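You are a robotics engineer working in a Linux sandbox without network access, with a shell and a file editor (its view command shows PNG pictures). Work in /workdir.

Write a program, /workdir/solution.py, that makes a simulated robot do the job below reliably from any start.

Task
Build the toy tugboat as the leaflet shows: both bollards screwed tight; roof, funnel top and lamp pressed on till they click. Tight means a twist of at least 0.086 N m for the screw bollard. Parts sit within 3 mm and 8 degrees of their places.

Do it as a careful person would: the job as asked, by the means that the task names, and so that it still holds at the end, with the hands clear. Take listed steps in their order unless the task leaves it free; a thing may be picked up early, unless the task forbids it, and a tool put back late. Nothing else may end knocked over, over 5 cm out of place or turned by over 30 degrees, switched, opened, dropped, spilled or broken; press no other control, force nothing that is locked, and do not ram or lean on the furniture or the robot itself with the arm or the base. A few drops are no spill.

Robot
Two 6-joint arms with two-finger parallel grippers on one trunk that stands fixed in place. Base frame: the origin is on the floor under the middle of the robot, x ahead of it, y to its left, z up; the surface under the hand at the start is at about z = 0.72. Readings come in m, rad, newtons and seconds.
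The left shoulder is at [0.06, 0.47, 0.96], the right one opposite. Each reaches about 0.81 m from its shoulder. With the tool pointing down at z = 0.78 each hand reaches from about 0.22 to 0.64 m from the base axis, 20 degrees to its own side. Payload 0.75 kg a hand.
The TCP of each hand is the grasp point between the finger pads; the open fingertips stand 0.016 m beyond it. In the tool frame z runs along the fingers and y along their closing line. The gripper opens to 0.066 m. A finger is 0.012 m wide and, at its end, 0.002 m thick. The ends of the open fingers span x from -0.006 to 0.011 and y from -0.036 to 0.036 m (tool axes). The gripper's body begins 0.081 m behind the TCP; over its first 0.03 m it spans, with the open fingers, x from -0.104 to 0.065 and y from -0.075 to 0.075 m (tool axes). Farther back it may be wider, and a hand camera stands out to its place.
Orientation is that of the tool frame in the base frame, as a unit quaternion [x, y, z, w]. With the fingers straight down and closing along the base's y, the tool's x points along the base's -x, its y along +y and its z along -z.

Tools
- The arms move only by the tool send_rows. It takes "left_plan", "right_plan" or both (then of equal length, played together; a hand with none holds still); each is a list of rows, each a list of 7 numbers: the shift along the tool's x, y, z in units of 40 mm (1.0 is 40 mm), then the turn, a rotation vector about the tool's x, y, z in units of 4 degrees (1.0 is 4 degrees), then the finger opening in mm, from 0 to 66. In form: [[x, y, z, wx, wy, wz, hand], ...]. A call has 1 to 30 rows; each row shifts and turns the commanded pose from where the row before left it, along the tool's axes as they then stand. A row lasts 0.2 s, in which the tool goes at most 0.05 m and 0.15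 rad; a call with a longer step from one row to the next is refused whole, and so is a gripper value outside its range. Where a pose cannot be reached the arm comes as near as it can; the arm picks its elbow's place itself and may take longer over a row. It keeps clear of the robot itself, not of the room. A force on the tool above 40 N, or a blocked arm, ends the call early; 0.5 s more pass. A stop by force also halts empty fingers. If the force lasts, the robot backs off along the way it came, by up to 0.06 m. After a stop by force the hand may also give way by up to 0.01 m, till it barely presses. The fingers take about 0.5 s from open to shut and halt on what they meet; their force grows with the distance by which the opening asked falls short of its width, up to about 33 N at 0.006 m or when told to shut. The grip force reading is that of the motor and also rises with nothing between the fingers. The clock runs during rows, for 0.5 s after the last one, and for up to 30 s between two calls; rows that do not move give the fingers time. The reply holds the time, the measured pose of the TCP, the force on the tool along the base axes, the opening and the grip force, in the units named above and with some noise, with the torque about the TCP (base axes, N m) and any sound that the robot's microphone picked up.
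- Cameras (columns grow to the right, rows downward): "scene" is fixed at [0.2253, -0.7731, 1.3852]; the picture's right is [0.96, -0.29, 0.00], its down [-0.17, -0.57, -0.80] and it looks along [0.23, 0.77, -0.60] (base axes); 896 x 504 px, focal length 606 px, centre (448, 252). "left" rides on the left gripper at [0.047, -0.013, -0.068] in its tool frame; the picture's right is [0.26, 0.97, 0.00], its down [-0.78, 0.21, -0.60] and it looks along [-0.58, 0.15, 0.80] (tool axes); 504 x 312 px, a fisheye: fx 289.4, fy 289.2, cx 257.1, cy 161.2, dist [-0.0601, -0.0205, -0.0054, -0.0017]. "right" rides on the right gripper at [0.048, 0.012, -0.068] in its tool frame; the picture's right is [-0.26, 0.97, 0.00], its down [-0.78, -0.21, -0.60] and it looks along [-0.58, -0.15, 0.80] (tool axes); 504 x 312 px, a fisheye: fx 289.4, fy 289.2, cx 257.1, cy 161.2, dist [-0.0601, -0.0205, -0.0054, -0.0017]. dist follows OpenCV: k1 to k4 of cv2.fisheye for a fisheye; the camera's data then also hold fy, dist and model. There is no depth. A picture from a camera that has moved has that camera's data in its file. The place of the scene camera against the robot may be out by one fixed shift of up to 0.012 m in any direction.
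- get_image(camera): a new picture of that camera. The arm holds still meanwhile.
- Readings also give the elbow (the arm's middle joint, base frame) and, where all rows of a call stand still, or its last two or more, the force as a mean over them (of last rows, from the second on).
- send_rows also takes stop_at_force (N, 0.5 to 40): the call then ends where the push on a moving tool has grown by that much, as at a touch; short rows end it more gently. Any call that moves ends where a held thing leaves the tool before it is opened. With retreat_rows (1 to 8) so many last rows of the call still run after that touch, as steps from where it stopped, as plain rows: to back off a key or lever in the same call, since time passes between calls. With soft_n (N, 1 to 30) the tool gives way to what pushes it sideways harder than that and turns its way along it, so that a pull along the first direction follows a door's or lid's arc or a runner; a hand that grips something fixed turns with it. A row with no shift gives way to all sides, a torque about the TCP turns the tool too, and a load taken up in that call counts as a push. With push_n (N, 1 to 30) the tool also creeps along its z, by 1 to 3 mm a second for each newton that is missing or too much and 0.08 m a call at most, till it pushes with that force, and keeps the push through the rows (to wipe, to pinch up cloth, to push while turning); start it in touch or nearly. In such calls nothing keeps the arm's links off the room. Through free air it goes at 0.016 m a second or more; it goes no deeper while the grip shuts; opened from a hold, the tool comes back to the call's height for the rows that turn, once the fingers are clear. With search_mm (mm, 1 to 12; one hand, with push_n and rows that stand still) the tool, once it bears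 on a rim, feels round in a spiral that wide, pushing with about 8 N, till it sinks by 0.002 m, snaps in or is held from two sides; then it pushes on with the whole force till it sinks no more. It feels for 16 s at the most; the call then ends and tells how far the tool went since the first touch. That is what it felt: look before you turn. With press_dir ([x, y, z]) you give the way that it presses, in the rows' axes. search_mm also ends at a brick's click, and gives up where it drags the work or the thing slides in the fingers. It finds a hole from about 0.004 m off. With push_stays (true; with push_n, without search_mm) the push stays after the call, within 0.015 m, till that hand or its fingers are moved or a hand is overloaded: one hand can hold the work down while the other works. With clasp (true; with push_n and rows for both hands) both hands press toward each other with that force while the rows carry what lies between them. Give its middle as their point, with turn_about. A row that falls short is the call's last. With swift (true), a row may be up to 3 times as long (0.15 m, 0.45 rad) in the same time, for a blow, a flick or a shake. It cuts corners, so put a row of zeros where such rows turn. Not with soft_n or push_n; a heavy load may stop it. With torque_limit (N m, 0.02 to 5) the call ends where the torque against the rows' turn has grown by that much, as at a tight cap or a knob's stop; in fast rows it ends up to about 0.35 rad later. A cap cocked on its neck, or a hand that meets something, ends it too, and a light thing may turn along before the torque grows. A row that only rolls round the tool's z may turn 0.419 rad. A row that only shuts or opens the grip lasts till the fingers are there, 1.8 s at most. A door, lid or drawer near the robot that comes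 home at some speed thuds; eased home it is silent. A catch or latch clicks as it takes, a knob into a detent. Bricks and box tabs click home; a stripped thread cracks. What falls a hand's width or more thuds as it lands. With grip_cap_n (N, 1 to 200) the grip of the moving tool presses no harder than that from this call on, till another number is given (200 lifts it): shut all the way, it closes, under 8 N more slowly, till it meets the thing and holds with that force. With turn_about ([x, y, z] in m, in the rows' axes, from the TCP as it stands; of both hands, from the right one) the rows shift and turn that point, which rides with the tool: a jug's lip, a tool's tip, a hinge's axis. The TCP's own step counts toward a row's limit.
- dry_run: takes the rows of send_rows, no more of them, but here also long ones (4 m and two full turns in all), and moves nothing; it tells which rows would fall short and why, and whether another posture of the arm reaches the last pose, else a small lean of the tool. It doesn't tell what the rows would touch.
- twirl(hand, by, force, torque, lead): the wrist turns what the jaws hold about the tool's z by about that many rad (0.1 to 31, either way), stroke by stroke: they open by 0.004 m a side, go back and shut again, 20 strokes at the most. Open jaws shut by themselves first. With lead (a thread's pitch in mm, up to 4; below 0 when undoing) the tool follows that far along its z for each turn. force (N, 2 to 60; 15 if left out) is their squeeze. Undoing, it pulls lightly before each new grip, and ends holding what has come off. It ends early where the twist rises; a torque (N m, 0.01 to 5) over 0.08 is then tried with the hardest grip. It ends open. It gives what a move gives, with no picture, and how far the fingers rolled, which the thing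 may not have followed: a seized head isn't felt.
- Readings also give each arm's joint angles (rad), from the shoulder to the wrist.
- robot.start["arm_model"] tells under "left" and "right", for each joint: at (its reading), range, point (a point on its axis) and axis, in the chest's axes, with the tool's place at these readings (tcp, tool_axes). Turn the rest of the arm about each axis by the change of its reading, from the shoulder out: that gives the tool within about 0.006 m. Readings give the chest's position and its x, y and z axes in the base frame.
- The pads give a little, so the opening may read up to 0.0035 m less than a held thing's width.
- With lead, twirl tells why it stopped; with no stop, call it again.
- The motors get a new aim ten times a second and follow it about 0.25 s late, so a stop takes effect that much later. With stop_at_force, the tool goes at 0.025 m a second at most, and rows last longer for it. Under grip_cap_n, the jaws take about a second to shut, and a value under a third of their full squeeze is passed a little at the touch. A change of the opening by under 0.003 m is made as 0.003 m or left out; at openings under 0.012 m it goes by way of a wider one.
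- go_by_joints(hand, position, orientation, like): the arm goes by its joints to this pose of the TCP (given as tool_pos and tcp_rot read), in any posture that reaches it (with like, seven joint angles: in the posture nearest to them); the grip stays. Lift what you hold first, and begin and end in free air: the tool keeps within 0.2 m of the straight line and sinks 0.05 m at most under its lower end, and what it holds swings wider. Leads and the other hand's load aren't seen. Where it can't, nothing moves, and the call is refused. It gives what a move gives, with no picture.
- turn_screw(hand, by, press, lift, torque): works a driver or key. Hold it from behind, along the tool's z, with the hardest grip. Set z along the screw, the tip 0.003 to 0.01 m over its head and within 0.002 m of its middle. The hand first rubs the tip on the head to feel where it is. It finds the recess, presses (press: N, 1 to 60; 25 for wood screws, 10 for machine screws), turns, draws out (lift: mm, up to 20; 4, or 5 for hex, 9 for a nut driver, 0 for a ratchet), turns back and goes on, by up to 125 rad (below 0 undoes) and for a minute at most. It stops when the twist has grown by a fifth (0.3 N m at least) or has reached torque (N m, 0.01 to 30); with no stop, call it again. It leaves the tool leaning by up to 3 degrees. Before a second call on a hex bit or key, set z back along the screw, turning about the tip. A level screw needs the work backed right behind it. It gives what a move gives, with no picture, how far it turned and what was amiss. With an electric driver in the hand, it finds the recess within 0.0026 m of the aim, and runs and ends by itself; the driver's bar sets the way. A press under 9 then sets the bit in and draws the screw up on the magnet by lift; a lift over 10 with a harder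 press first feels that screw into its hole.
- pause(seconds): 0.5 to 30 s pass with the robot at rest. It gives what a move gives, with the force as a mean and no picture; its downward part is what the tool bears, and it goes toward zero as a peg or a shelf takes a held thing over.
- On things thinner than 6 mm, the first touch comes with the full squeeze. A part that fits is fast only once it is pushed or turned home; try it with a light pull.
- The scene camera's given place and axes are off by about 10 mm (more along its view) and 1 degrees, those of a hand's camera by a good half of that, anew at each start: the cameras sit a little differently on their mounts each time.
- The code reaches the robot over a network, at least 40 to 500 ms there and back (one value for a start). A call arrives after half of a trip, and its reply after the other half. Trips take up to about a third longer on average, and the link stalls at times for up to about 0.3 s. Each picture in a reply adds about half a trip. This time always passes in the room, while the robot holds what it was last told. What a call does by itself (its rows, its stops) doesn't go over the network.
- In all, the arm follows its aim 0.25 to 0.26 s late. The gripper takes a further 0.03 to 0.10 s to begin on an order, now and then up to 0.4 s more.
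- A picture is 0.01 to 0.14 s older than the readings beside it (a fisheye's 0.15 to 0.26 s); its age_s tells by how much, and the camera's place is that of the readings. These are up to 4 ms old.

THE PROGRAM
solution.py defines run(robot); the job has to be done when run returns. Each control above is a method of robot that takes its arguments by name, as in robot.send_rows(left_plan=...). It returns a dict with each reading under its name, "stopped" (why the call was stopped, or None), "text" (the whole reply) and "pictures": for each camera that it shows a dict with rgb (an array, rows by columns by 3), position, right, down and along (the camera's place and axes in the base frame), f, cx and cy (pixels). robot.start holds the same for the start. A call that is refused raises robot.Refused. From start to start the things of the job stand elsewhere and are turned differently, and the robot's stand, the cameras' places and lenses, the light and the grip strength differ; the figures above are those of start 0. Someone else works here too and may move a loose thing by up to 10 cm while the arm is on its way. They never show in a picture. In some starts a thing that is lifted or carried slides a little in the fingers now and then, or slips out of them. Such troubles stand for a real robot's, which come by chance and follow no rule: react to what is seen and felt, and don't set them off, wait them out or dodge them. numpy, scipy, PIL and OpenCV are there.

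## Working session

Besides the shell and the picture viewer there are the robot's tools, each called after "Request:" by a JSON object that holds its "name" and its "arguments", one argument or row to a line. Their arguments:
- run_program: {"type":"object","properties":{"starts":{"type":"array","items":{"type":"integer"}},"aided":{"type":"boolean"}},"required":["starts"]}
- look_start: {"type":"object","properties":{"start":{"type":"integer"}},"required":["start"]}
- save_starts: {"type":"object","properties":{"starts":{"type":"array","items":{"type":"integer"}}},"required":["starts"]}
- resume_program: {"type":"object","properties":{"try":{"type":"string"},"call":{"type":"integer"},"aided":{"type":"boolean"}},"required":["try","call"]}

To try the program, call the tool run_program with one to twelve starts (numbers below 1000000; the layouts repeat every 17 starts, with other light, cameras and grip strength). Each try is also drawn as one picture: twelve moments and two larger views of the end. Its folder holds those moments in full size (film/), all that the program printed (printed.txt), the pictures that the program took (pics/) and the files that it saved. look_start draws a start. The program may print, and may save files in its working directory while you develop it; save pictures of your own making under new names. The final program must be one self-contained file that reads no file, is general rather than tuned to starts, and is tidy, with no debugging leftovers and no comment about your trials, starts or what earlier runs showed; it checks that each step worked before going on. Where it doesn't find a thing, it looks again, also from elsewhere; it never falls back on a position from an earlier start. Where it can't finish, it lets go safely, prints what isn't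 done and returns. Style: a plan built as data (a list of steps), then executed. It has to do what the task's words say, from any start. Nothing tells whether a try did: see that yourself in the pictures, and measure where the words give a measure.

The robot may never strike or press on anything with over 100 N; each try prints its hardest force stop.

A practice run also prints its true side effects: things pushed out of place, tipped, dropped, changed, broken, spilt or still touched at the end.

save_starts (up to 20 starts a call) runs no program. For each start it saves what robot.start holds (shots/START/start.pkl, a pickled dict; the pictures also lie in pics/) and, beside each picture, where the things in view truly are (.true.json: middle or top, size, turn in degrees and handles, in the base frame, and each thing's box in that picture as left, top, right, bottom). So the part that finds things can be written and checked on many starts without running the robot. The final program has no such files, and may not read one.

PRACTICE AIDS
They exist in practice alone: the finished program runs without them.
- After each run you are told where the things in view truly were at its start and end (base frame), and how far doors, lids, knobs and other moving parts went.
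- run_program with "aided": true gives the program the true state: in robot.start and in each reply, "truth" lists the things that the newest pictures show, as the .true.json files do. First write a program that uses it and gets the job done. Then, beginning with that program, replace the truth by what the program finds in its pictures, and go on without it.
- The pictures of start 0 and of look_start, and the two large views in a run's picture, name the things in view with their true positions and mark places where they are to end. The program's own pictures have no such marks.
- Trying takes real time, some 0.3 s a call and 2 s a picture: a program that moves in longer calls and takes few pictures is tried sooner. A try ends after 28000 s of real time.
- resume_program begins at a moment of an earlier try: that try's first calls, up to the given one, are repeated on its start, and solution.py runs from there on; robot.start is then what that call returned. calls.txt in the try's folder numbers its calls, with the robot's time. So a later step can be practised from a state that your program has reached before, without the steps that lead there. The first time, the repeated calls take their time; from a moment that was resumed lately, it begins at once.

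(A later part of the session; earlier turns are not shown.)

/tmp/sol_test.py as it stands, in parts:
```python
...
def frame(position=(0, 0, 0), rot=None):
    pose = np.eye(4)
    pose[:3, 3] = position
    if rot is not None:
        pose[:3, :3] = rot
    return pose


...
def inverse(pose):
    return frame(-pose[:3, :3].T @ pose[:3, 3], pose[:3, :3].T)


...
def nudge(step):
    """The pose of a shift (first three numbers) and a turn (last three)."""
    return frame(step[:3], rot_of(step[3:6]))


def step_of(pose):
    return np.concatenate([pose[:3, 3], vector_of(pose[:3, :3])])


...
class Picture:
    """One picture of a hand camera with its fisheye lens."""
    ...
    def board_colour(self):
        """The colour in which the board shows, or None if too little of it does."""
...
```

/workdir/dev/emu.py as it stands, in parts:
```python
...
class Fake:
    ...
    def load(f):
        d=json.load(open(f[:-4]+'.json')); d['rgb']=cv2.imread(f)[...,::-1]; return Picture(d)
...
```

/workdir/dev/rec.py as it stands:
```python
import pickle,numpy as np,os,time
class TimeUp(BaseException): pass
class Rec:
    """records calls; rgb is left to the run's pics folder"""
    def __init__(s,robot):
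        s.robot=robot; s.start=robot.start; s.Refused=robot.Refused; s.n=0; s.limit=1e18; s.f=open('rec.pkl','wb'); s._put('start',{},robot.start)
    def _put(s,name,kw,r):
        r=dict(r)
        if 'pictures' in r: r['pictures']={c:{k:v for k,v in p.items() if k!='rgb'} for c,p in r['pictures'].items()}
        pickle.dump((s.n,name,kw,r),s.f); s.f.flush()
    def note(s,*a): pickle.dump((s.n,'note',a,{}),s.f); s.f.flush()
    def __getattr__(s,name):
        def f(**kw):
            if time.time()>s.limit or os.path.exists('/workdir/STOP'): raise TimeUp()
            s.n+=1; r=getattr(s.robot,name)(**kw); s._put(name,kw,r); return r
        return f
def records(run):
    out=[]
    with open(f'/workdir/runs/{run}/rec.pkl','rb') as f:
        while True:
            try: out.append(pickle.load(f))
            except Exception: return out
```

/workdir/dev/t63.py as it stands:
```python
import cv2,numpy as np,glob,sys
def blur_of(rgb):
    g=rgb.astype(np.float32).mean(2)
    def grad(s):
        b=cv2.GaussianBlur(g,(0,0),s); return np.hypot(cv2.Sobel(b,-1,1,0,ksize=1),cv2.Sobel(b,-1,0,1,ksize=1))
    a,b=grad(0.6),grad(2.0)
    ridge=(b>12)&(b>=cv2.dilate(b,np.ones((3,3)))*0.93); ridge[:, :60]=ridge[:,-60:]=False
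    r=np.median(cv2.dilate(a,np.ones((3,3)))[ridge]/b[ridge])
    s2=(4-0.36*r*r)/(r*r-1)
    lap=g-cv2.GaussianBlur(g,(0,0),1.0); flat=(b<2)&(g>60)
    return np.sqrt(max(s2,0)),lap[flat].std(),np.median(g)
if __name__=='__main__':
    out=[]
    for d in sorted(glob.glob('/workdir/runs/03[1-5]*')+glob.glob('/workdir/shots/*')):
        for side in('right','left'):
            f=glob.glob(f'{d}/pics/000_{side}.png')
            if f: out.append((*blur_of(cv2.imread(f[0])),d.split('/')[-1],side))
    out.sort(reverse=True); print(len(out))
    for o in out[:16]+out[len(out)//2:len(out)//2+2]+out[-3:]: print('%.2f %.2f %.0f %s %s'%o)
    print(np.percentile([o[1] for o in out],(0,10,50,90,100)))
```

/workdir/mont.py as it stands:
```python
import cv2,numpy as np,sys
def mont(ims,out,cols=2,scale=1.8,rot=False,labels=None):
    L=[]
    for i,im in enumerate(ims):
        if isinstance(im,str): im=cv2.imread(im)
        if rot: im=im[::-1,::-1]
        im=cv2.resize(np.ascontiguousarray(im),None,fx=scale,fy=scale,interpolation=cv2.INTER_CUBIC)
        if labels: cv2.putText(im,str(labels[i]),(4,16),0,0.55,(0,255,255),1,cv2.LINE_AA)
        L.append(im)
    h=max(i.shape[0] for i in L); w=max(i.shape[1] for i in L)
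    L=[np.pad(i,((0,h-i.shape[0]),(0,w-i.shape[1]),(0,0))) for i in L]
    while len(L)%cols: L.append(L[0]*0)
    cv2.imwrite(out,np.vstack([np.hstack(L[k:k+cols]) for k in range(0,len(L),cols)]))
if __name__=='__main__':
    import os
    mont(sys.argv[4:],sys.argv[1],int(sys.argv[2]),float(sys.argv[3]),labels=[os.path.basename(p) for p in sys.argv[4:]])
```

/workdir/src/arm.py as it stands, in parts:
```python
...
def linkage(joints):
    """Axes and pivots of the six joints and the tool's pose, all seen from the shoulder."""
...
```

```bash
cd /workdir/dev; cat > t66.py <<'E'
from harness import *
from rec import records
import glob,json
def mount(r,side,p):
    tool=frame(r[f'{side}_tool_pos'],Rotation.from_quat(r[f'{side}_tcp_rot']).as_matrix())
    cam=frame(p['position'],Rotation.from_matrix(np.column_stack([p['right'],p['down'],p['along']])).as_matrix())
    return step_of(inverse(nudge(np.array(MOUNTS[side])))@inverse(tool)@cam)/U
seen=set()
for d in sorted(glob.glob('/workdir/shots/*/start.pkl')):
    r=pickle.load(open(d,'rb')); print(d.split('/')[-2],*[mount(r,s,r['pictures'][s]) for s in('right','left')])
R=records('037_start107'); r=R[0][3]
print('107',*[mount(r,s,r['pictures'][s]) for s in('right','left')])
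last=r
for n,name,kw,r in R[:150]:
    if name=='get_image':
        s=kw['camera']; print(n,s,mount(last,s,r['pictures'][s]), [k for k in r if k not in('truth','pictures')] if n<6 else '')
    elif name!='note': last=r
E
python3 t66.py | cut -c1-200 | awk 'NR<=12 || NR>37'
```

```text
0 [-0.09 -0.65 -0.19 -0.01 -0.05  0.05] [ 0.11  0.12 -0.23  0.04 -0.14  0.05]
1 [-0.24 -0.47 -0.06  0.05  0.04 -0.02] [ 0.11 -0.13  0.24  0.03  0.05 -0.01]
10 [ 0.07  0.25  0.33 -0.02 -0.09  0.1 ] [-0.14  0.08  0.24  0.04 -0.15  0.05]
11 [-0.34  0.06  0.37  0.05  0.01  0.02] [-0.18 -0.2   0.03 -0.01 -0.01 -0.  ]
12 [-0.65  0.21  0.15 -0.09 -0.02  0.06] [-0.15 -0.28  0.14 -0.09 -0.13 -0.06]
13 [ 0.6  -0.13  0.39 -0.    0.03 -0.  ] [ 0.04  0.11 -0.11  0.06  0.05  0.02]
14 [ 0.46 -0.36  0.43  0.03 -0.01 -0.03] [ 0.02 -0.04  0.12  0.06  0.07 -0.08]
15 [-0.29 -0.53 -0.35 -0.05 -0.01 -0.01] [ 0.07 -0.12 -0.1   0.01 -0.05 -0.02]
16 [ 0.3  -0.14 -0.1   0.02  0.03 -0.  ] [ 0.04  0.3   0.1  -0.04  0.05  0.04]
2 [-0.1   0.18  0.67 -0.05  0.07 -0.13] [-0.37 -0.32 -0.18 -0.02  0.02 -0.11]
200 [-0.37  0.    0.64  0.05  0.1  -0.07] [-0.41 -0.27 -0.03  0.08  0.07  0.05]
201 [ 0.13 -0.42  0.   -0.06 -0.07  0.03] [ 0.21  0.35  0.2   0.   -0.02 -0.02]
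107 [ 0.23  0.21  0.2  -0.03 -0.09  0.07] [-0.08  0.32  7.17  0.04 -0.04 -0.02]
5 right [ 0.3  -0.13  0.51 -0.11 -0.03  0.02] ['stopped', 'text', 'taken']
9 right [ 0.56 -0.16  0.35 -0.12 -0.1  -0.06] 
11 right [ 0.39  0.    0.5  -0.06 -0.05  0.04] 
15 right [ 0.46 -0.06  0.35  0.03 -0.1  -0.06] 
18 right [ 0.85  0.53  0.49  0.   -0.03 -0.  ] 
21 right [ 0.48 -0.12  0.69  0.09 -0.24  0.  ] 
24 right [ 0.08  0.13  0.81 -0.08 -0.11 -0.06] 
27 right [ 0.27 -0.71 -0.02 -0.03 -0.13  0.03] 
30 right [0.46 0.42 0.47 0.01 0.02 0.01] 
33 right [ 0.33 -0.21  0.45 -0.11 -0.07  0.02] 
36 right [-0.17 -0.12  0.42  0.02 -0.09 -0.03] 
39 right [ 0.08  0.48  0.38 -0.09 -0.02  0.04] 
44 left [ 0.19  0.59  7.18  0.01 -0.03  0.06] 
48 left [-0.07 -0.13  7.21  0.   -0.09  0.07] 
50 left [ 0.02 -0.05  7.15 -0.01 -0.12  0.04] 
54 left [-0.05  0.05  7.03  0.05 -0.12 -0.  ] 
57 left [ 0.04  0.17  7.24  0.08 -0.01 -0.02] 
60 left [ 0.5  -0.27  6.82  0.06 -0.02 -0.01] 
63 left [ 0.29 -0.24  7.11 -0.05 -0.01 -0.01] 
66 left [ 0.14 -0.19  6.68  0.03  0.01  0.04] 
69 left [ 0.26  0.28  6.95 -0.08 -0.02  0.08] 
72 left [ 0.25 -0.06  6.6   0.07 -0.06  0.11] 
75 left [-0.08 -0.03  6.81  0.    0.08  0.13] 
78 left [ 0.69  0.    6.59  0.01 -0.11  0.09] 
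83 right [-0.62 -0.27  0.2   0.05 -0.17  0.03] 
103 left [-0.04  0.04  6.8   0.02 -0.09 -0.03] 
106 left [ 0.39 -0.03  6.73  0.05 -0.02  0.09] 
109 left [ 0.18 -0.02  7.    0.03  0.03  0.16] 
112 left [-0.17 -0.21  6.89  0.03  0.01 -0.02] 
129 left [ 0.1  -0.01  6.86 -0.05 -0.01 -0.02] 
132 left [-0.31  0.05  6.96  0.05  0.08  0.13] 
135 left [-0.3   0.16  6.99  0.05 -0.03  0.03] 
138 left [-0.21  0.29  7.07  0.07 -0.   -0.06] 
143 left [-0.21  0.03  6.99  0.13 -0.01  0.01] 
147 left [-0.41  0.1   6.94  0.04  0.04  0.08] 
149 left [-0.06 -0.32  7.2  -0.01 -0.02  0.08] 
```

Request:
{"name": "save_starts", "arguments": {
  "starts": [300,301,302,303,304,305,306,307,308,309,310,311,312,313,314,315,316,317,318,319]
}}

```text
shots/300: start.pkl, pics/000_scene.true.json, pics/000_right.true.json, pics/000_left.true.json
shots/301: start.pkl, pics/000_scene.true.json, pics/000_right.true.json, pics/000_left.true.json
shots/302: start.pkl, pics/000_scene.true.json, pics/000_right.true.json, pics/000_left.true.json
shots/303: start.pkl, pics/000_scene.true.json, pics/000_right.true.json, pics/000_left.true.json
shots/304: start.pkl, pics/000_scene.true.json, pics/000_right.true.json, pics/000_left.true.json
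shots/305: start.pkl, pics/000_scene.true.json, pics/000_right.true.json, pics/000_left.true.json
shots/306: start.pkl, pics/000_scene.true.json, pics/000_right.true.json, pics/000_left.true.json
shots/307: start.pkl, pics/000_scene.true.json, pics/000_right.true.json, pics/000_left.true.json
shots/308: start.pkl, pics/000_scene.true.json, pics/000_right.true.json, pics/000_left.true.json
shots/309: start.pkl, pics/000_scene.true.json, pics/000_right.true.json, pics/000_left.true.json
shots/310: start.pkl, pics/000_scene.true.json, pics/000_right.true.json, pics/000_left.true.json
shots/311: start.pkl, pics/000_scene.true.json, pics/000_right.true.json, pics/000_left.true.json
shots/312: start.pkl, pics/000_scene.true.json, pics/000_right.true.json, pics/000_left.true.json
shots/313: start.pkl, pics/000_scene.true.json, pics/000_right.true.json, pics/000_left.true.json
shots/314: start.pkl, pics/000_scene.true.json, pics/000_right.true.json, pics/000_left.true.json
shots/315: start.pkl, pics/000_scene.true.json, pics/000_right.true.json, pics/000_left.true.json
shots/316: start.pkl, pics/000_scene.true.json, pics/000_right.true.json, pics/000_left.true.json
shots/317: start.pkl, pics/000_scene.true.json, pics/000_right.true.json, pics/000_left.true.json
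shots/318: start.pkl, pics/000_scene.true.json, pics/000_right.true.json, pics/000_left.true.json
shots/319: start.pkl, pics/000_scene.true.json, pics/000_right.true.json, pics/000_left.true.json
```

Request:
{"name": "save_starts", "arguments": {
  "starts": [320,321,322,323,324,325,326,327,328,329,330,331,332,333,334,335,336,337,338,339]
}}

```text
shots/320: start.pkl, pics/000_scene.true.json, pics/000_right.true.json, pics/000_left.true.json
shots/321: start.pkl, pics/000_scene.true.json, pics/000_right.true.json, pics/000_left.true.json
shots/322: start.pkl, pics/000_scene.true.json, pics/000_right.true.json, pics/000_left.true.json
shots/323: start.pkl, pics/000_scene.true.json, pics/000_right.true.json, pics/000_left.true.json
shots/324: start.pkl, pics/000_scene.true.json, pics/000_right.true.json, pics/000_left.true.json
shots/325: start.pkl, pics/000_scene.true.json, pics/000_right.true.json, pics/000_left.true.json
shots/326: start.pkl, pics/000_scene.true.json, pics/000_right.true.json, pics/000_left.true.json
shots/327: start.pkl, pics/000_scene.true.json, pics/000_right.true.json, pics/000_left.true.json
shots/328: start.pkl, pics/000_scene.true.json, pics/000_right.true.json, pics/000_left.true.json
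shots/329: start.pkl, pics/000_scene.true.json, pics/000_right.true.json, pics/000_left.true.json
shots/330: start.pkl, pics/000_scene.true.json, pics/000_right.true.json, pics/000_left.true.json
shots/331: start.pkl, pics/000_scene.true.json, pics/000_right.true.json, pics/000_left.true.json
shots/332: start.pkl, pics/000_scene.true.json, pics/000_right.true.json, pics/000_left.true.json
shots/333: start.pkl, pics/000_scene.true.json, pics/000_right.true.json, pics/000_left.true.json
shots/334: start.pkl, pics/000_scene.true.json, pics/000_right.true.json, pics/000_left.true.json
shots/335: start.pkl, pics/000_scene.true.json, pics/000_right.true.json, pics/000_left.true.json
shots/336: start.pkl, pics/000_scene.true.json, pics/000_right.true.json, pics/000_left.true.json
shots/337: start.pkl, pics/000_scene.true.json, pics/000_right.true.json, pics/000_left.true.json
shots/338: start.pkl, pics/000_scene.true.json, pics/000_right.true.json, pics/000_left.true.json
shots/339: start.pkl, pics/000_scene.true.json, pics/000_right.true.json, pics/000_left.true.json
```

Request:
{"name": "save_starts", "arguments": {
  "starts": [340,341,342,343,344,345,346,347,348,349,350,351,352,353,354,355,356,357,358,359]
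}}

```text
shots/340: start.pkl, pics/000_scene.true.json, pics/000_right.true.json, pics/000_left.true.json
shots/341: start.pkl, pics/000_scene.true.json, pics/000_right.true.json, pics/000_left.true.json
shots/342: start.pkl, pics/000_scene.true.json, pics/000_right.true.json, pics/000_left.true.json
shots/343: start.pkl, pics/000_scene.true.json, pics/000_right.true.json, pics/000_left.true.json
shots/344: start.pkl, pics/000_scene.true.json, pics/000_right.true.json, pics/000_left.true.json
shots/345: start.pkl, pics/000_scene.true.json, pics/000_right.true.json, pics/000_left.true.json
shots/346: start.pkl, pics/000_scene.true.json, pics/000_right.true.json, pics/000_left.true.json
shots/347: start.pkl, pics/000_scene.true.json, pics/000_right.true.json, pics/000_left.true.json
shots/348: start.pkl, pics/000_scene.true.json, pics/000_right.true.json, pics/000_left.true.json
shots/349: start.pkl, pics/000_scene.true.json, pics/000_right.true.json, pics/000_left.true.json
shots/350: start.pkl, pics/000_scene.true.json, pics/000_right.true.json, pics/000_left.true.json
shots/351: start.pkl, pics/000_scene.true.json, pics/000_right.true.json, pics/000_left.true.json
shots/352: start.pkl, pics/000_scene.true.json, pics/000_right.true.json, pics/000_left.true.json
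shots/353: start.pkl, pics/000_scene.true.json, pics/000_right.true.json, pics/000_left.true.json
shots/354: start.pkl, pics/000_scene.true.json, pics/000_right.true.json, pics/000_left.true.json
shots/355: start.pkl, pics/000_scene.true.json, pics/000_right.true.json, pics/000_left.true.json
shots/356: start.pkl, pics/000_scene.true.json, pics/000_right.true.json, pics/000_left.true.json
shots/357: start.pkl, pics/000_scene.true.json, pics/000_right.true.json, pics/000_left.true.json
shots/358: start.pkl, pics/000_scene.true.json, pics/000_right.true.json, pics/000_left.true.json
shots/359: start.pkl, pics/000_scene.true.json, pics/000_right.true.json, pics/000_left.true.json
```

```bash
cd /workdir/dev; cat > t67.py <<'E'
from harness import *
from t63 import blur_of
import glob,json
def mount(r,side,p):
    tool=frame(r[f'{side}_tool_pos'],Rotation.from_quat(r[f'{side}_tcp_rot']).as_matrix())
    cam=frame(p['position'],Rotation.from_matrix(np.column_stack([p['right'],p['down'],p['along']])).as_matrix())
    return step_of(inverse(nudge(np.array(MOUNTS[side])))@inverse(tool)@cam)/U
rows=[]
for d in sorted(glob.glob('/workdir/shots/*/start.pkl')):
    r=pickle.load(open(d,'rb')); n=d.split('/')[-2]
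    for s in('right','left'):
        p=r['pictures'][s]; m=mount(r,s,p); pic=Picture(p); b=pic.board_colour(); bl=blur_of(p['rgb'])
        ang=np.array(r[f'{s}_joint angles'])[[0,1,3,4,5,6]]*((1,1,1,1,1,1) if s=='right' else (-1,1,1,-1,1,-1))
        tool=frame(r[f'{s}_tool_pos'],Rotation.from_quat(r[f'{s}_tcp_rot']).as_matrix())
        kin=np.linalg.norm((frame(SHOULDERS[s])@linkage(ang)[2]-tool)[:3,3])/MM
        rows.append((n,s,m,p['f'],p['fy'],p['cx'],p['cy'],bl,b,kin,r['chest position'],p['rgb'].shape,r[f'{s}_joint angles'][2],(p['rgb'].max(2)>250).mean()))
print(len(rows))
for r in rows:
    if np.abs(r[2][:3]).max()>1 or np.abs(r[2][3:]).max()>0.25: print('mount',r[0],r[1],r[2])
for name,f in dict(f=lambda r:r[3],cx=lambda r:r[5],cy=lambda r:r[6],blur=lambda r:r[7][0],grain=lambda r:r[7][1],kin=lambda r:r[9],j3=lambda r:r[12],sat=lambda r:r[13],
    bright=lambda r:np.nan if r[8] is None else r[8][1],rg=lambda r:np.nan if r[8] is None else np.log((r[8][0]+8)/(r[8][1]+8)),bg=lambda r:np.nan if r[8] is None else np.log((r[8][2]+8)/(r[8][1]+8))).items():
    v=sorted([(round(float(f(r)),2),r[0]+r[1][0]) for r in rows if np.isfinite(f(r))]); print(name,len(v),v[:4],v[len(v)//2][0],v[-5:])
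print({r[11] for r in rows},np.array([r[10] for r in rows]).min(0),np.array([r[10] for r in rows]).max(0)); print([(r[0],r[1]) for r in rows if r[8] is None])
E
python3 t67.py | cut -c1-300
```

```text
194
mount 206 left [ 0.02 -0.01  1.17 -0.02  0.04  0.15]
mount 301 left [ 0.29  0.08  1.02 -0.02  0.02  0.02]
mount 302 left [-0.3  -1.35  0.05 -0.03  0.06  0.08]
mount 320 right [ 0.51 -0.29  1.02 -0.04 -0.14 -0.03]
mount 328 right [-0.   -1.09  0.41 -0.03 -0.06  0.08]
f 194 [(289.4, '0l'), (289.4, '0r'), (289.4, '10l'), (289.4, '10r')] 289.4 [(289.4, '7r'), (289.4, '8l'), (289.4, '8r'), (289.4, '9l'), (289.4, '9r')]
cx 194 [(257.1, '0l'), (257.1, '0r'), (257.1, '10l'), (257.1, '10r')] 257.1 [(257.1, '7r'), (257.1, '8l'), (257.1, '8r'), (257.1, '9l'), (257.1, '9r')]
cy 194 [(161.2, '0l'), (161.2, '0r'), (161.2, '10l'), (161.2, '10r')] 161.2 [(161.2, '7r'), (161.2, '8l'), (161.2, '8r'), (161.2, '9l'), (161.2, '9r')]
blur 194 [(0.52, '16r'), (0.52, '202r'), (0.52, '218l'), (0.53, '4l')] 0.75 [(1.04, '308r'), (1.05, '206r'), (1.08, '12r'), (1.08, '359r'), (1.09, '0l')]
grain 194 [(0.69, '0l'), (0.7, '307l'), (0.76, '354l'), (0.76, '5l')] 1.31 [(2.13, '321r'), (2.14, '331r'), (2.27, '322r'), (2.35, '3r'), (2.52, '203r')]
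kin 194 [(0.08, '336r'), (0.11, '353l'), (0.19, '323r'), (0.19, '7r')] 0.64 [(1.0, '2r'), (1.06, '1l'), (1.07, '351l'), (1.09, '325r'), (1.19, '217r')]
j3 194 [(0.0, '0l'), (0.0, '0r'), (0.0, '10l'), (0.0, '10r')] 0.0 [(0.0, '7r'), (0.0, '8l'), (0.0, '8r'), (0.0, '9l'), (0.0, '9r')]
sat 194 [(0.0, '0l'), (0.0, '0r'), (0.0, '10l'), (0.0, '10r')] 0.0 [(0.01, '329r'), (0.01, '356r'), (0.05, '344r'), (0.2, '14l'), (0.36, '327l')]
bright 194 [(73.13, '209r'), (80.37, '309r'), (80.57, '208l'), (80.67, '5r')] 93.75 [(113.64, '329r'), (113.9, '316l'), (121.68, '344r'), (124.35, '14l'), (143.77, '327l')]
rg 194 [(-0.38, '213l'), (-0.38, '306l'), (-0.34, '11r'), (-0.34, '311l')] -0.29 [(-0.23, '214l'), (-0.23, '323l'), (-0.22, '16r'), (-0.19, '305r'), (-0.18, '5r')]
bg 194 [(-0.11, '319l'), (-0.08, '5r'), (-0.07, '305r'), (-0.05, '0l')] -0.0 [(0.05, '210r'), (0.05, '333r'), (0.06, '215l'), (0.06, '218l'), (0.07, '355r')]
{(312, 504, 3)} [-0.   -0.    0.96] [0.   0.   0.96]
[]
```

```bash
cd /workdir; python3 mont.py v/a.png 3 1.0 shots/327/pics/000_left.png shots/344/pics/000_right.png shots/305/pics/000_right.png shots/359/pics/000_right.png shots/319/pics/000_left.png shots/309/pics/000_right.png
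```

```text
(no output)
```

View /workdir/v/a.png

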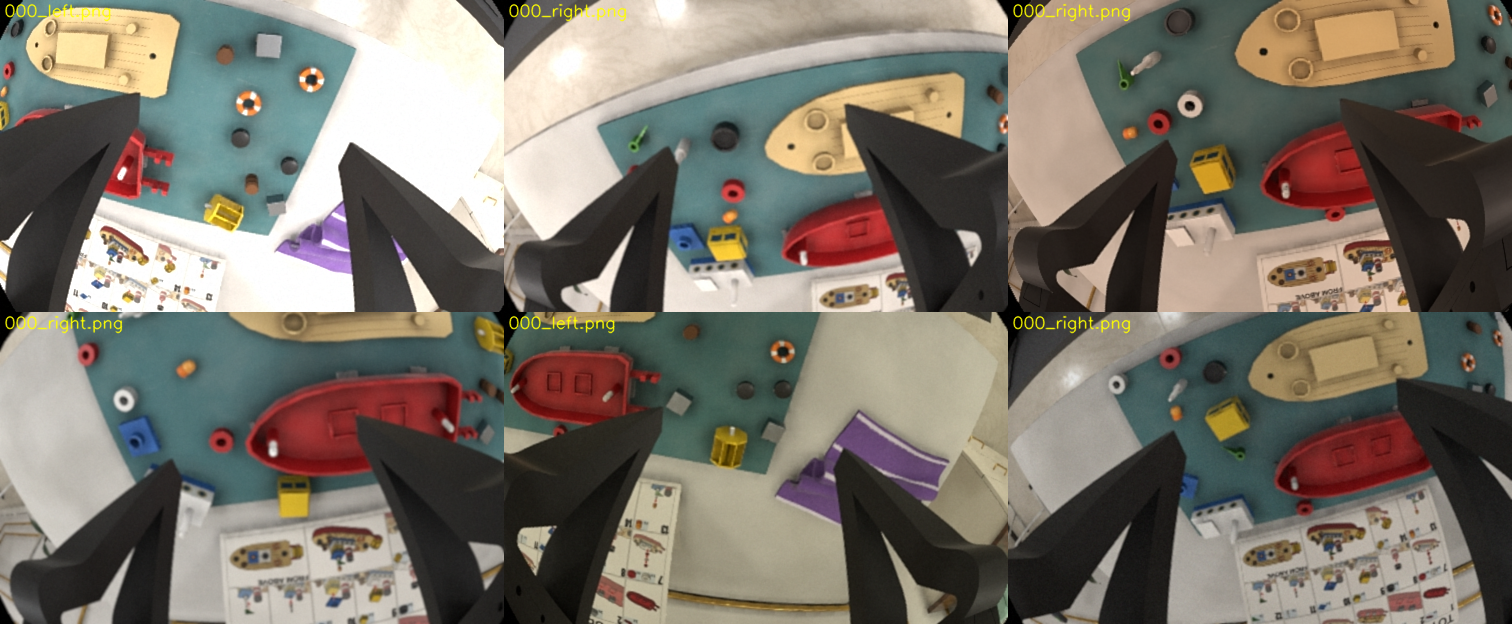

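```bash
cd /workdir/dev; cat > t68.py <<'E'
import cv2,numpy as np,glob,os
from t63 import blur_of
for run in ('035_start104','035_start107','035_start100','035_start101','035_start105','035_start109'):
    for side in('right','left'):
        fs=sorted(glob.glob(f'/workdir/runs/{run}/pics/*_{side}.png'),key=lambda f:int(os.path.basename(f).split('_')[0]))
        v=np.array([blur_of(cv2.imread(f))[0] for f in fs[:80]])
        print(run,side,len(fs),'start %.2f'%v[0],'first4',v[1:5].round(2),'pct',np.percentile(v,(0,10,50,90,100)).round(2))
E
python3 t68.py; cat t61.py t62.py; cat ../src/plan.py
```

```text
035_start104 right 17 start 1.11 first4 [1.09 1.16 1.19 1.15] pct [1.09 1.1  1.15 1.2  1.21]
035_start104 left 93 start 0.66 first4 [0.62 0.65 0.66 0.67] pct [0.62 0.65 0.67 0.7  0.73]
035_start107 right 14 start 1.01 first4 [0.97 0.98 0.98 1.01] pct [0.95 0.97 1.01 1.05 1.07]
035_start107 left 60 start 0.63 first4 [0.62 0.67 0.69 0.67] pct [0.62 0.65 0.73 0.75 0.76]
035_start100 right 81 start 0.66 first4 [0.64 0.66 0.68 0.68] pct [0.64 0.67 0.69 0.72 0.78]
035_start100 left 82 start 0.78 first4 [0.76 0.77 0.81 0.78] pct [0.76 0.78 0.83 0.87 0.93]
035_start101 right 70 start 0.53 first4 [0.55 0.54 0.56 0.56] pct [0.5  0.55 0.58 0.6  0.64]
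035_start101 left 74 start 1.01 first4 [1.   0.96 0.98 0.97] pct [0.96 1.   1.03 1.08 1.13]
035_start105 right 71 start 0.62 first4 [0.61 0.62 0.62 0.64] pct [0.59 0.62 0.65 0.71 0.73]
035_start105 left 74 start 0.67 first4 [0.64 0.63 0.64 0.63] pct [0.62 0.64 0.67 0.71 0.76]
035_start109 right 97 start 0.68 first4 [0.69 0.7  0.73 0.71] pct [0.68 0.72 0.75 0.78 0.84]
035_start109 left 57 start 0.88 first4 [0.85 0.92 0.92 0.89] pct [0.85 0.88 0.91 0.94 0.99]
from emu import *
import bench as bm
job=emulate(sys.argv[1]); B=job.bench
real=Bench.find_big
def fb(self,kind,shots,layers):
    p=real(self,kind,shots,layers); print(kind.name,(p.pose[:3,3]*1000).round(),np.degrees(heading(p.pose)).round(),[round(g[0],2) for g in layers.guesses(kind,0,2)]); return p
Bench.find_big=fb
rc=bm.calibrate
def cal(shots,parts,loose,reaches):
    q=rc(shots,parts,loose,reaches); print('cal',len(shots),reaches,np.median(q).round(2),q.min().round(2)); cal.last=shots; return q
bm.calibrate=cal
try: job.survey()
except TimeUp: pass
for p in B.parts[:2]:
    sh=nearest(cal.last,p.middle,6)
    print(p.kind.name,[np.round(merit(sh,[q for q in B.parts if q is not p],Part(p.kind,pose),NEARBY,(14,8,5,3,2)),2) for pose in (p.pose,p.pose@END_FOR_END)])
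for a in B.arms: print(a.side,step_of(inverse(a.nominal_mount)@a.mount)/U,step_of(inverse(a.shoulder)@a.base)/U,np.degrees(a.zero))
from emu import *
import bench as bm
run=sys.argv[1]
job=emulate(run,'/tmp/emu_'+run); B=job.bench; out=[run]
a=B.arms[0]; shots=B.overview(a); m=find_mount(a,shots); out.append(f'mount {m:.2f}')
layers=Layers(shots,[],(0.1,-0.4),(0.75,0.4),4*MM,BOARD_TOP)
parts=[]
for kind in (HULL,DECK_PLATE):
    pose,trials=layers.guesses(kind,0,1)[0][1],[]
    for turn in (0,np.pi):
        ps=[Part(kind,spun(pose,turn,pose[:3,3])) for _ in shots]
        sc=[np.prod(fit([s],[p],[p],ROUGH,(20,14,10,6,3,2))) for s,p in zip(shots,ps)]
        trials.append((sum(sc),ps[np.argmax(sc)].pose))
    trials.sort(key=lambda t:-t[0]); pose=trials[0][1]; parts.append(Part(kind,frame((*pose[:2,3],BOARD_TOP),rot_z(heading(pose)))))
    out.append(f'{kind.name} x{pose[0,3]*1000:.0f} h{np.degrees(heading(pose)):.0f} {trials[0][0]:.0f}/{trials[1][0]:.0f}')
for s in shots: align(s,parts)
out.append(str(calibrate(shots,parts,parts,(20,14,10,7,5,3)).round(2)))
print(*out,flush=True)
if len(sys.argv)>2:
    print(step_of(inverse(a.nominal_mount)@a.mount)/U,step_of(inverse(a.shoulder)@a.base)/U,np.degrees(a.zero),[step_of(s.slack)/U for s in shots],[(p.pose[:3,3]*1000).round() for p in parts])
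    im=[overlay(s.picture,s.camera,[(p.shape,p.pose) for p in parts]+s.hand(),reach=2,spacing=3.0) for s in shots]
    cv2.imwrite('/workdir/v/a.png',np.vstack([np.hstack(im[:2]),np.hstack(im[2:])]))
from bench import *
# ---------------------------------------------------------------- choosing grips

FINGER_TOLL = np.array([np.inf, 14, 6, 2, 0.7, 0.2, 0])
PALM_TOLL = np.array([np.inf, np.inf, 30, 10, 4, 1, 0])
RELAY_TOLL, CRAMPED, SWING_STEP = 7.0, 10.0, 0.13
STROKES = ((40 * MM, 7 * MM, 0.0), (40 * MM, 5 * MM, 1.5), (22 * MM, 3.3 * MM, 5.0))
FINGER_END = np.concatenate([np.linspace(*FINGERS[1].vertices[edge], 100) for edge in FINGERS[1].edges[FINGERS[1].sharp]])
FINGER_END = FINGER_END[np.unique(np.round(FINGER_END / (0.5 * MM)), axis=0, return_index=True)[1]]
FINGER_END = FINGER_END[FINGER_END[:, 2] > 0]
PUSH_TURNS = Rotation.from_euler("ZYZ", np.random.default_rng(0).uniform((-1.2, 2.0, -np.pi), (1.2, np.pi, np.pi), (90000, 3))).as_matrix()
PICK_GAP, RELEASE_GAP, PICK_RISE = 4 * MM, 2 * MM, 30 * MM


def strain(arm, tools):
    """The toll for holding the tool in some poses; it grows near the ends of the joints' travel and near poses that failed."""
    joints = arm.joints_at(tools)
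    near = np.stack([(joints[..., 1] - 1.12) / 0.11, (0.75 - joints[..., 2]) / 0.39, (0.7 - joints[..., 4]) / 0.44,
                     (joints[..., 4] - 1.7) / 0.4, (np.abs(joints[..., 3]) - 1.3) / 1.1, (np.abs(joints[..., 5]) - 2.2) / 0.75], -1)
    toll = 4 * (np.maximum(near, 0) ** 2).sum(-1) + 3 * (1 + tools[..., 2, 2]) + 0.05 * joints[..., 5] ** 2
    for pose in arm.shunned:
        close = np.linalg.norm(tools[..., :2, 3] - pose[:2, 3], axis=-1) < 0.02
        toll += 4 * close * np.exp(-((tools[..., :3, :3] - pose[:3, :3]) ** 2).sum((-1, -2)) / 0.2)
    return np.where(((joints > JOINT_LOW) & (joints < JOINT_HIGH)).all(-1), toll, np.inf)


class Grips:
    """Ways to hold a part: poses of the tool in the part's frame, each with a width and a toll."""

    def __init__(self, kind, given=None):
        given = given or [(tool, pinch.width, pinch.toll) for pinch in kind.pinches for tool in pinch.tools]
        self.kind, self.twins = kind, np.array(kind.twins)
        self.tools, self.widths, self.tolls = map(np.array, zip(*given))

    def possible(self, pose):
        """The pairs of a twin and a grip in which the hand comes from above and keeps clear of the part itself."""
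        part = Part(self.kind, frame(rot=pose[:3, :3]))
        tools = part.pose @ self.twins[:, None] @ self.tools
        roll = np.abs(tools[..., 2, 1])
        twin, grip = np.nonzero((tools[..., 2, 2] < -0.2) & (roll < (0.36 if self.kind.repeats == ROUND else 0.75)))
        alone = Ground([part], floor=-1, corner=(-0.17, -0.17), size=(340, 340))
        toll = self.tolls[grip] + 25 * np.maximum(roll[twin, grip] - 0.13, 0)
        for width in np.unique(self.widths[grip]):
            some = self.widths[grip] == width
            poses = tools[twin[some], grip[some]]
            gap, grazing = (2 * PICK_GAP, 30) if np.abs(poses[:, 2, 1]).min() > 0.25 else (PICK_GAP, np.inf)
            palm = np.concatenate([PALM_POINTS, PALM_POINTS * (1, -1, 1), paired(KNUCKLE_POINTS, width + 2 * gap)])
            toll[some] += PALM_TOLL[alone.room(poses, palm)] + np.where(alone.room(poses, paired(FINGER_POINTS, width + 2 * gap)), 0, grazing)
        keep = np.isfinite(toll)
        return twin[keep], grip[keep], toll[keep]


class Station:
    """A part's pose, with the least toll and the best twin for each arm and grip there."""

    def __init__(self, arms, grips, pose, rise=PICK_RISE, gap=PICK_GAP, possible=None):
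        self.arms, self.grips, self.pose, self.gap = arms, grips, pose, gap
        self.twin, self.grip, toll = possible or grips.possible(pose)
        self.tools = pose @ grips.twins[self.twin] @ grips.tools[self.grip]
        self.tolls = np.array([toll + (strain(arm, self.tools) + strain(arm, lifted(self.tools, rise))) / 2 for arm in arms])

    def among(self, ground):
        """Add the toll for coming near other things."""
        for arm, tolls in zip(self.arms, self.tolls):
            for width in np.unique(self.grips.widths):
                some, opening = np.isfinite(tolls) & (self.grips.widths[self.grip] == width), width + 2 * self.gap
                tolls[some] += FINGER_TOLL[ground.room(self.tools[some], paired(FINGER_POINTS, opening))]
                some &= np.isfinite(tolls)
                tolls[some] += PALM_TOLL[ground.room(self.tools[some], palm_points(arm, opening))]
        return self

    @property
    def least(self):
        least = np.full((len(self.arms), len(self.grips.tools)), np.inf)
        for row, tolls in zip(least, self.tolls):
            np.minimum.at(row, self.grip, tolls)
        return least

    def best_twin(self, arm, grip):
        return self.grips.twins[self.twin[np.where(self.grip == grip, self.tolls[arm], np.inf).argmin()]]


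class Move:
    """One carry of a part: by which arm, in which grip, and to which spot on the board if not to its seat."""

    def __init__(self, part, start, end, relay=None, extra=0.0):
        tolls = start.least + end.least
        arm, grip = np.unravel_index(tolls.argmin(), tolls.shape)
        self.part, self.relay, self.toll = part, relay, tolls.min() + extra
        if np.isfinite(self.toll):
            self.arm, self.width = start.arms[arm], start.grips.widths[grip]
            self.tool = start.best_twin(arm, grip) @ start.grips.tools[grip]


def free_spots(bench, ground, kind, rest):
    """Poses in which a part, lying as in `rest`, can be put down on the board with room around it."""
    on_end = abs(rest[2, 2]) > 0.9
    yaws = np.radians(np.arange(0, 360 / kind.repeats if on_end else 360, 30))
    rest = frame(rot=rest[:3, :3])
    rest = shifted(rest, -UP * carry(rest, kind.shape.vertices)[:, 2].min())
    places = [frame((x, y, 0), rot_z(yaw)) for x in np.arange(-0.28, 0.281, 0.035) for y in np.arange(-0.15, 0.151, 0.03) for yaw in yaws]
    places = np.array(places) @ rest
    corners = np.array(list(np.ndindex(2, 2, 2))) * (kind.shape.high - kind.shape.low) + kind.shape.low
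    placed = corners @ places[:, :3, :3].transpose(0, 2, 1) + places[:, None, :3, 3]
    poses = bench.board.pose @ places[(np.abs(placed[..., :2]) < BOARD.shape.high[:2] - 8 * MM).all((1, 2))]
    return poses[ground.room(lifted(poses, 0.014), kind.shape.skin(7 * MM)) == AMPLE]


def best_spot(bench, ground, grips, arms, rests, toll_of, limit=np.inf):
    """The spot on the board for which `toll_of` its station is least."""
    stations = []
    for rest in rests:
        possible = grips.possible(rest)
        stations += [Station(arms, grips, pose, possible=possible) for pose in free_spots(bench, ground, grips.kind, rest)]
    bounds, best = [toll_of(station) for station in stations], (limit, None)
    for index in np.argsort(bounds)[:60]:
        if bounds[index] < best[0] - 0.5:
            best = min(best, (toll_of(stations[index].among(ground)), stations[index]), key=lambda pair: pair[0])
    return best[1]


def pick_toll(bench, part, ground):
    return Station(bench.arms, Grips(part.kind), part.pose).among(ground).least.min()


def plan_move(bench, part, seat, rise, coming=()):
    """The best next move of a part toward its seat: straight there, or to a spot where it can be gripped anew.

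    With parts that are `coming` before it, the move is to a spot that they leave within reach."""
    grips, ground, arms = Grips(part.kind), bench.ground(part), bench.arms
    later = bench.ground(part, coming=coming) if coming else ground
    start, end = Station(arms, grips, part.pose).among(ground), Station(arms, grips, seat, rise, RELEASE_GAP).among(later)
    move, first, last = Move(part, start, end, extra=np.inf if coming else 0.0), start.least, end.least
    limit = move.toll - RELAY_TOLL
    if limit > first.min() + last.min() + 1:
        rests = [rest for rest in part.kind.rests if rest[2, 2] > 0.9 or abs(rest[2, 2]) < 0.1 and not part.upright]
        for onward in (lambda least: (least + last).min(), lambda least: 50 + np.minimum(least.min(1), 9).sum()):
            spot = best_spot(bench, later, grips, arms, rests, lambda spot: (spot.least + first).min() + onward(spot.least), limit)
            if spot is not None:
                return Move(part, start, spot, spot.pose, RELAY_TOLL + onward(spot.least))
    return move


def plan_turn(bench, part, seat):
    """A grip in which a part can be turned on the spot toward a seat's heading, and by what share of the way."""
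    grips, ground = Grips(part.kind), bench.ground(part)
    start, angle, choices = Station(bench.arms, grips, part.pose).among(ground), wrap(heading(seat) - heading(part.pose)), []
    for share in (1, 0.6, 0.3):
        end = Station(bench.arms, grips, spun(part.pose, angle * share, part.pose[:3, 3])).among(ground)
        choices.append((Move(part, start, end, extra=10 / share + 4 * abs(angle) * share), share))
    move, share = min(choices, key=lambda choice: choice[0].toll)
    if not np.isfinite(move.toll):
        raise Setback(f"the {part.kind.name} cannot be turned")
    return move, share


def push_ends(bench, part, coming):
    """The shifts along the board that take a part to where it is easier to grip, with their tolls, the best first."""
    ground, later, grips = bench.ground(part), bench.ground(part, coming=coming), Grips(part.kind)
    skin, ends = part.shape.skin(4 * MM), []
    poses = [spun(part.pose, turn, part.middle) for turn in ((0,) if part.kind.repeats == ROUND and part.upright else (-0.25, 0.25))]
    possible = [grips.possible(pose) for pose in poses]

    def toll_at(shift, ground):
        return max(Station(bench.arms, grips, shifted(pose, shift), possible=ways).among(ground).least.min()
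                   for pose, ways in zip(poses, possible))

    def on_board(shift):
        return (np.abs(carry(inverse(bench.board.pose), part.middle + shift)) < BOARD.shape.high - 0.01)[:2].all()

    limit = toll_at(np.zeros(3), later) - 3
    for way in (rot_z(angle)[:, 0] for angle in np.radians(range(0, 360, 10))):
        before = np.inf
        for length in np.arange(0.02, 0.17, 0.015):
            room = ground.room(np.array([shifted(part.pose, way * gone + UP * 3 * MM) for gone in np.arange(0, length, 0.005)]), skin)
            if room.min() < min(room[0], 3) or on_board(0) and not on_board(way * length):
                break
            toll = toll_at(way * length, later)
            if coming and toll > RELAY_TOLL:
                toll = min(toll, toll_at(way * length, ground) + RELAY_TOLL)
            if toll < limit:
                ends.append((max(toll, min(before, toll + 10)) + 40 * length, way * length))
            if max(toll, before) < 3:
                break
            before = toll
    return sorted(ends, key=lambda end: end[0])[:8]


def stirs(bench, part):
    """Short shifts that only serve to make a part lie otherwise, with tolls that favour open ground within easy reach."""
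    shifts = np.array([rot_z(angle) @ (0.035, 0, 0) for angle in np.radians(range(0, 360, 30))])
    depths = bench.ground(part).depth(np.array([shifted(part.pose, shift) for shift in shifts]), part.shape.skin(4 * MM))
    beyond = np.min([np.abs(np.hypot(*(part.middle + shifts - arm.base[:3, 3]).T[:2]) - 0.48) for arm in bench.arms], 0)
    return sorted(zip(300 * depths + 100 * beyond, shifts), key=lambda end: end[0])


class Stroke:
    """The best way for a fingertip to push a part a little way along the board, or to draw it by its hollow.

    The tip goes `depth` below the part's top. A finger that leans over the part would ride up on it."""

    def __init__(self, arms, ground, part, shift, depth, limit):
        self.shift, self.depth, self.toll, self.arm = shift, depth, limit, None
        self.ground, self.alone = ground, Ground([part], floor=-1, corner=part.middle[:2] - 0.17, size=(340, 340))
        way, middle = unit(shift), np.append(part.middle[:2], part.top - depth)
        rear = middle + way * (((carry(part.pose, part.shape.vertices) - middle) @ way).min() - 2.5 * MM)
        for arm, side in ((arm, side) for side in (0, -0.55, 0.55, -1, 1) for arm in arms):
            opening, turns = abs(side) * WIDE_OPEN, rot_z(arm.bearing(middle)) @ PUSH_TURNS
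            ends = paired(FINGER_END, opening)
            ends = ends[ends[:, 1] * side >= 0]
            turns = turns[arm.reaches(frames(middle - turns @ ends.mean(0), turns))][:3000]
            rise, ahead = turns[:, 2] @ ends.T, way @ turns @ ends.T
            lowest = rise.min(1)
            rise -= lowest[:, None]
            below, level, above = (np.where(rise < depth + more * MM, ahead, -1) for more in (-1.5, 0, 1.5))
            overhang = 10 * np.maximum((above.max(1) - below.max(1)) / (3 * MM) - 0.3, 0) ** 2
            self.weigh(arm, opening, turns, ends[level.argmax(1)], rear - np.outer(lowest, UP), overhang, 0.0)
            if part.upright and part.kind.hollow and depth < 4 * MM:
                tips = (rise < depth) @ ends / (rise < depth).sum(1, keepdims=True)
                spare = part.kind.hollow - 2 * MM - (np.linalg.norm(ends - tips[:, None], axis=2) * (rise < depth)).max(1)
                spots = middle + np.outer(spare / 2, way) - np.outer(lowest, UP)
                self.weigh(arm, opening, turns, tips, spots, np.where(spare > 0, overhang + 1, np.inf), depth + MM)

    def weigh(self, arm, opening, turns, tips, spots, extra, dip):
        """Try turns of the tool, each with a tip over a spot and the tool's origin at the height of that spot."""
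        tools = frames(spots - (turns @ tips[..., None])[..., 0] * (1, 1, 0), turns)
        tolls, fingers = np.zeros(len(tools)), paired(FINGER_POINTS, opening)
        for poses in (tools, tools + frame(self.shift) - np.eye(4)):
            toll = np.maximum(strain(arm, poses), strain(arm, lifted(poses, PICK_RISE))) + extra + (opening > 0)
            for table, points in ((FINGER_TOLL, fingers), (PALM_TOLL, palm_points(arm, opening))):
                some = np.maximum(toll, tolls) < self.toll
                toll[some] += table[self.ground.room(poses[some], points)]
            tolls = np.maximum(tolls, toll)
        some = np.flatnonzero(tolls < self.toll)
        some = some[self.alone.room(lifted(tools[some], dip), fingers) > 0]
        if len(some):
            best = some[tolls[some].argmin()]
            self.toll, self.arm, self.opening, self.tool, self.tip = tolls[best], arm, opening, tools[best], tips[best]
            self.extra = extra[best], dip  #DEV


def plan_push(bench, part, ends):
    """The first of the strokes that take a part to the best of some ends, or None."""
    ground, best = bench.ground(part), (np.inf, None)
    for first, depth, extra in STROKES:
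        for end_toll, shift in ends:
            length, strokes = np.linalg.norm(shift), []
            stops = np.array([0, *np.linspace(min(first, length), length, int(max(length - first, 0) / STROKES[0][0] + 1.9))]) / length
            for start, stop in zip(stops, stops[1:]):
                there = Part(part.kind, shifted(part.pose, shift * start))
                strokes.append(Stroke(bench.arms, ground, there, shift * (stop - start), depth, best[0] - end_toll - extra - 0.5))
                if strokes[-1].arm is None:
                    break
            else:
                best = end_toll + extra + max(stroke.toll for stroke in strokes), strokes[0]
    return best[1]


def plan_swing(arms, ground, centre, opening):
    """The longest clockwise swing of a hand round an upright line: the arm, and its poses at steps of SWING_STEP."""
    swings = []
    for arm, tilt in ((arm, tilt) for arm in arms for tilt in np.radians(range(-20, 56, 5))):
        yaws = arm.bearing(centre) + np.arange(np.pi, -np.pi, -SWING_STEP)
        poses = np.array([frame(centre, tool_turn(yaw, tilt)) @ frame(-PAD) for yaw in yaws])
        tolls = np.maximum(strain(arm, poses), strain(arm, lifted(poses, PICK_RISE)))
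        free = np.flatnonzero(tolls < 6)
        free = free[(ground.room(poses[free], paired(FINGER_POINTS, opening)) > 3) & (ground.room(poses[free], palm_points(arm, opening)) > 4)]
        for good in (free[tolls[free] < limit] for limit in (1.5, 2.5, 4, 6)):
            for run in np.split(good, np.flatnonzero(np.diff(good) > 1) + 1):
                spare = max(len(run) - int(np.pi / SWING_STEP), 0) // 2
                run = run[spare:len(run) - spare]
                if len(run) > 6:
                    swings.append((len(run) * (1 - 1.2 * abs(tilt)) - 3 * tolls[run].max(), arm, poses[run]))
    if not swings:
        raise Setback("no hand can swing round the bollard")
    return max(swings, key=lambda swing: swing[0])[1:]
```

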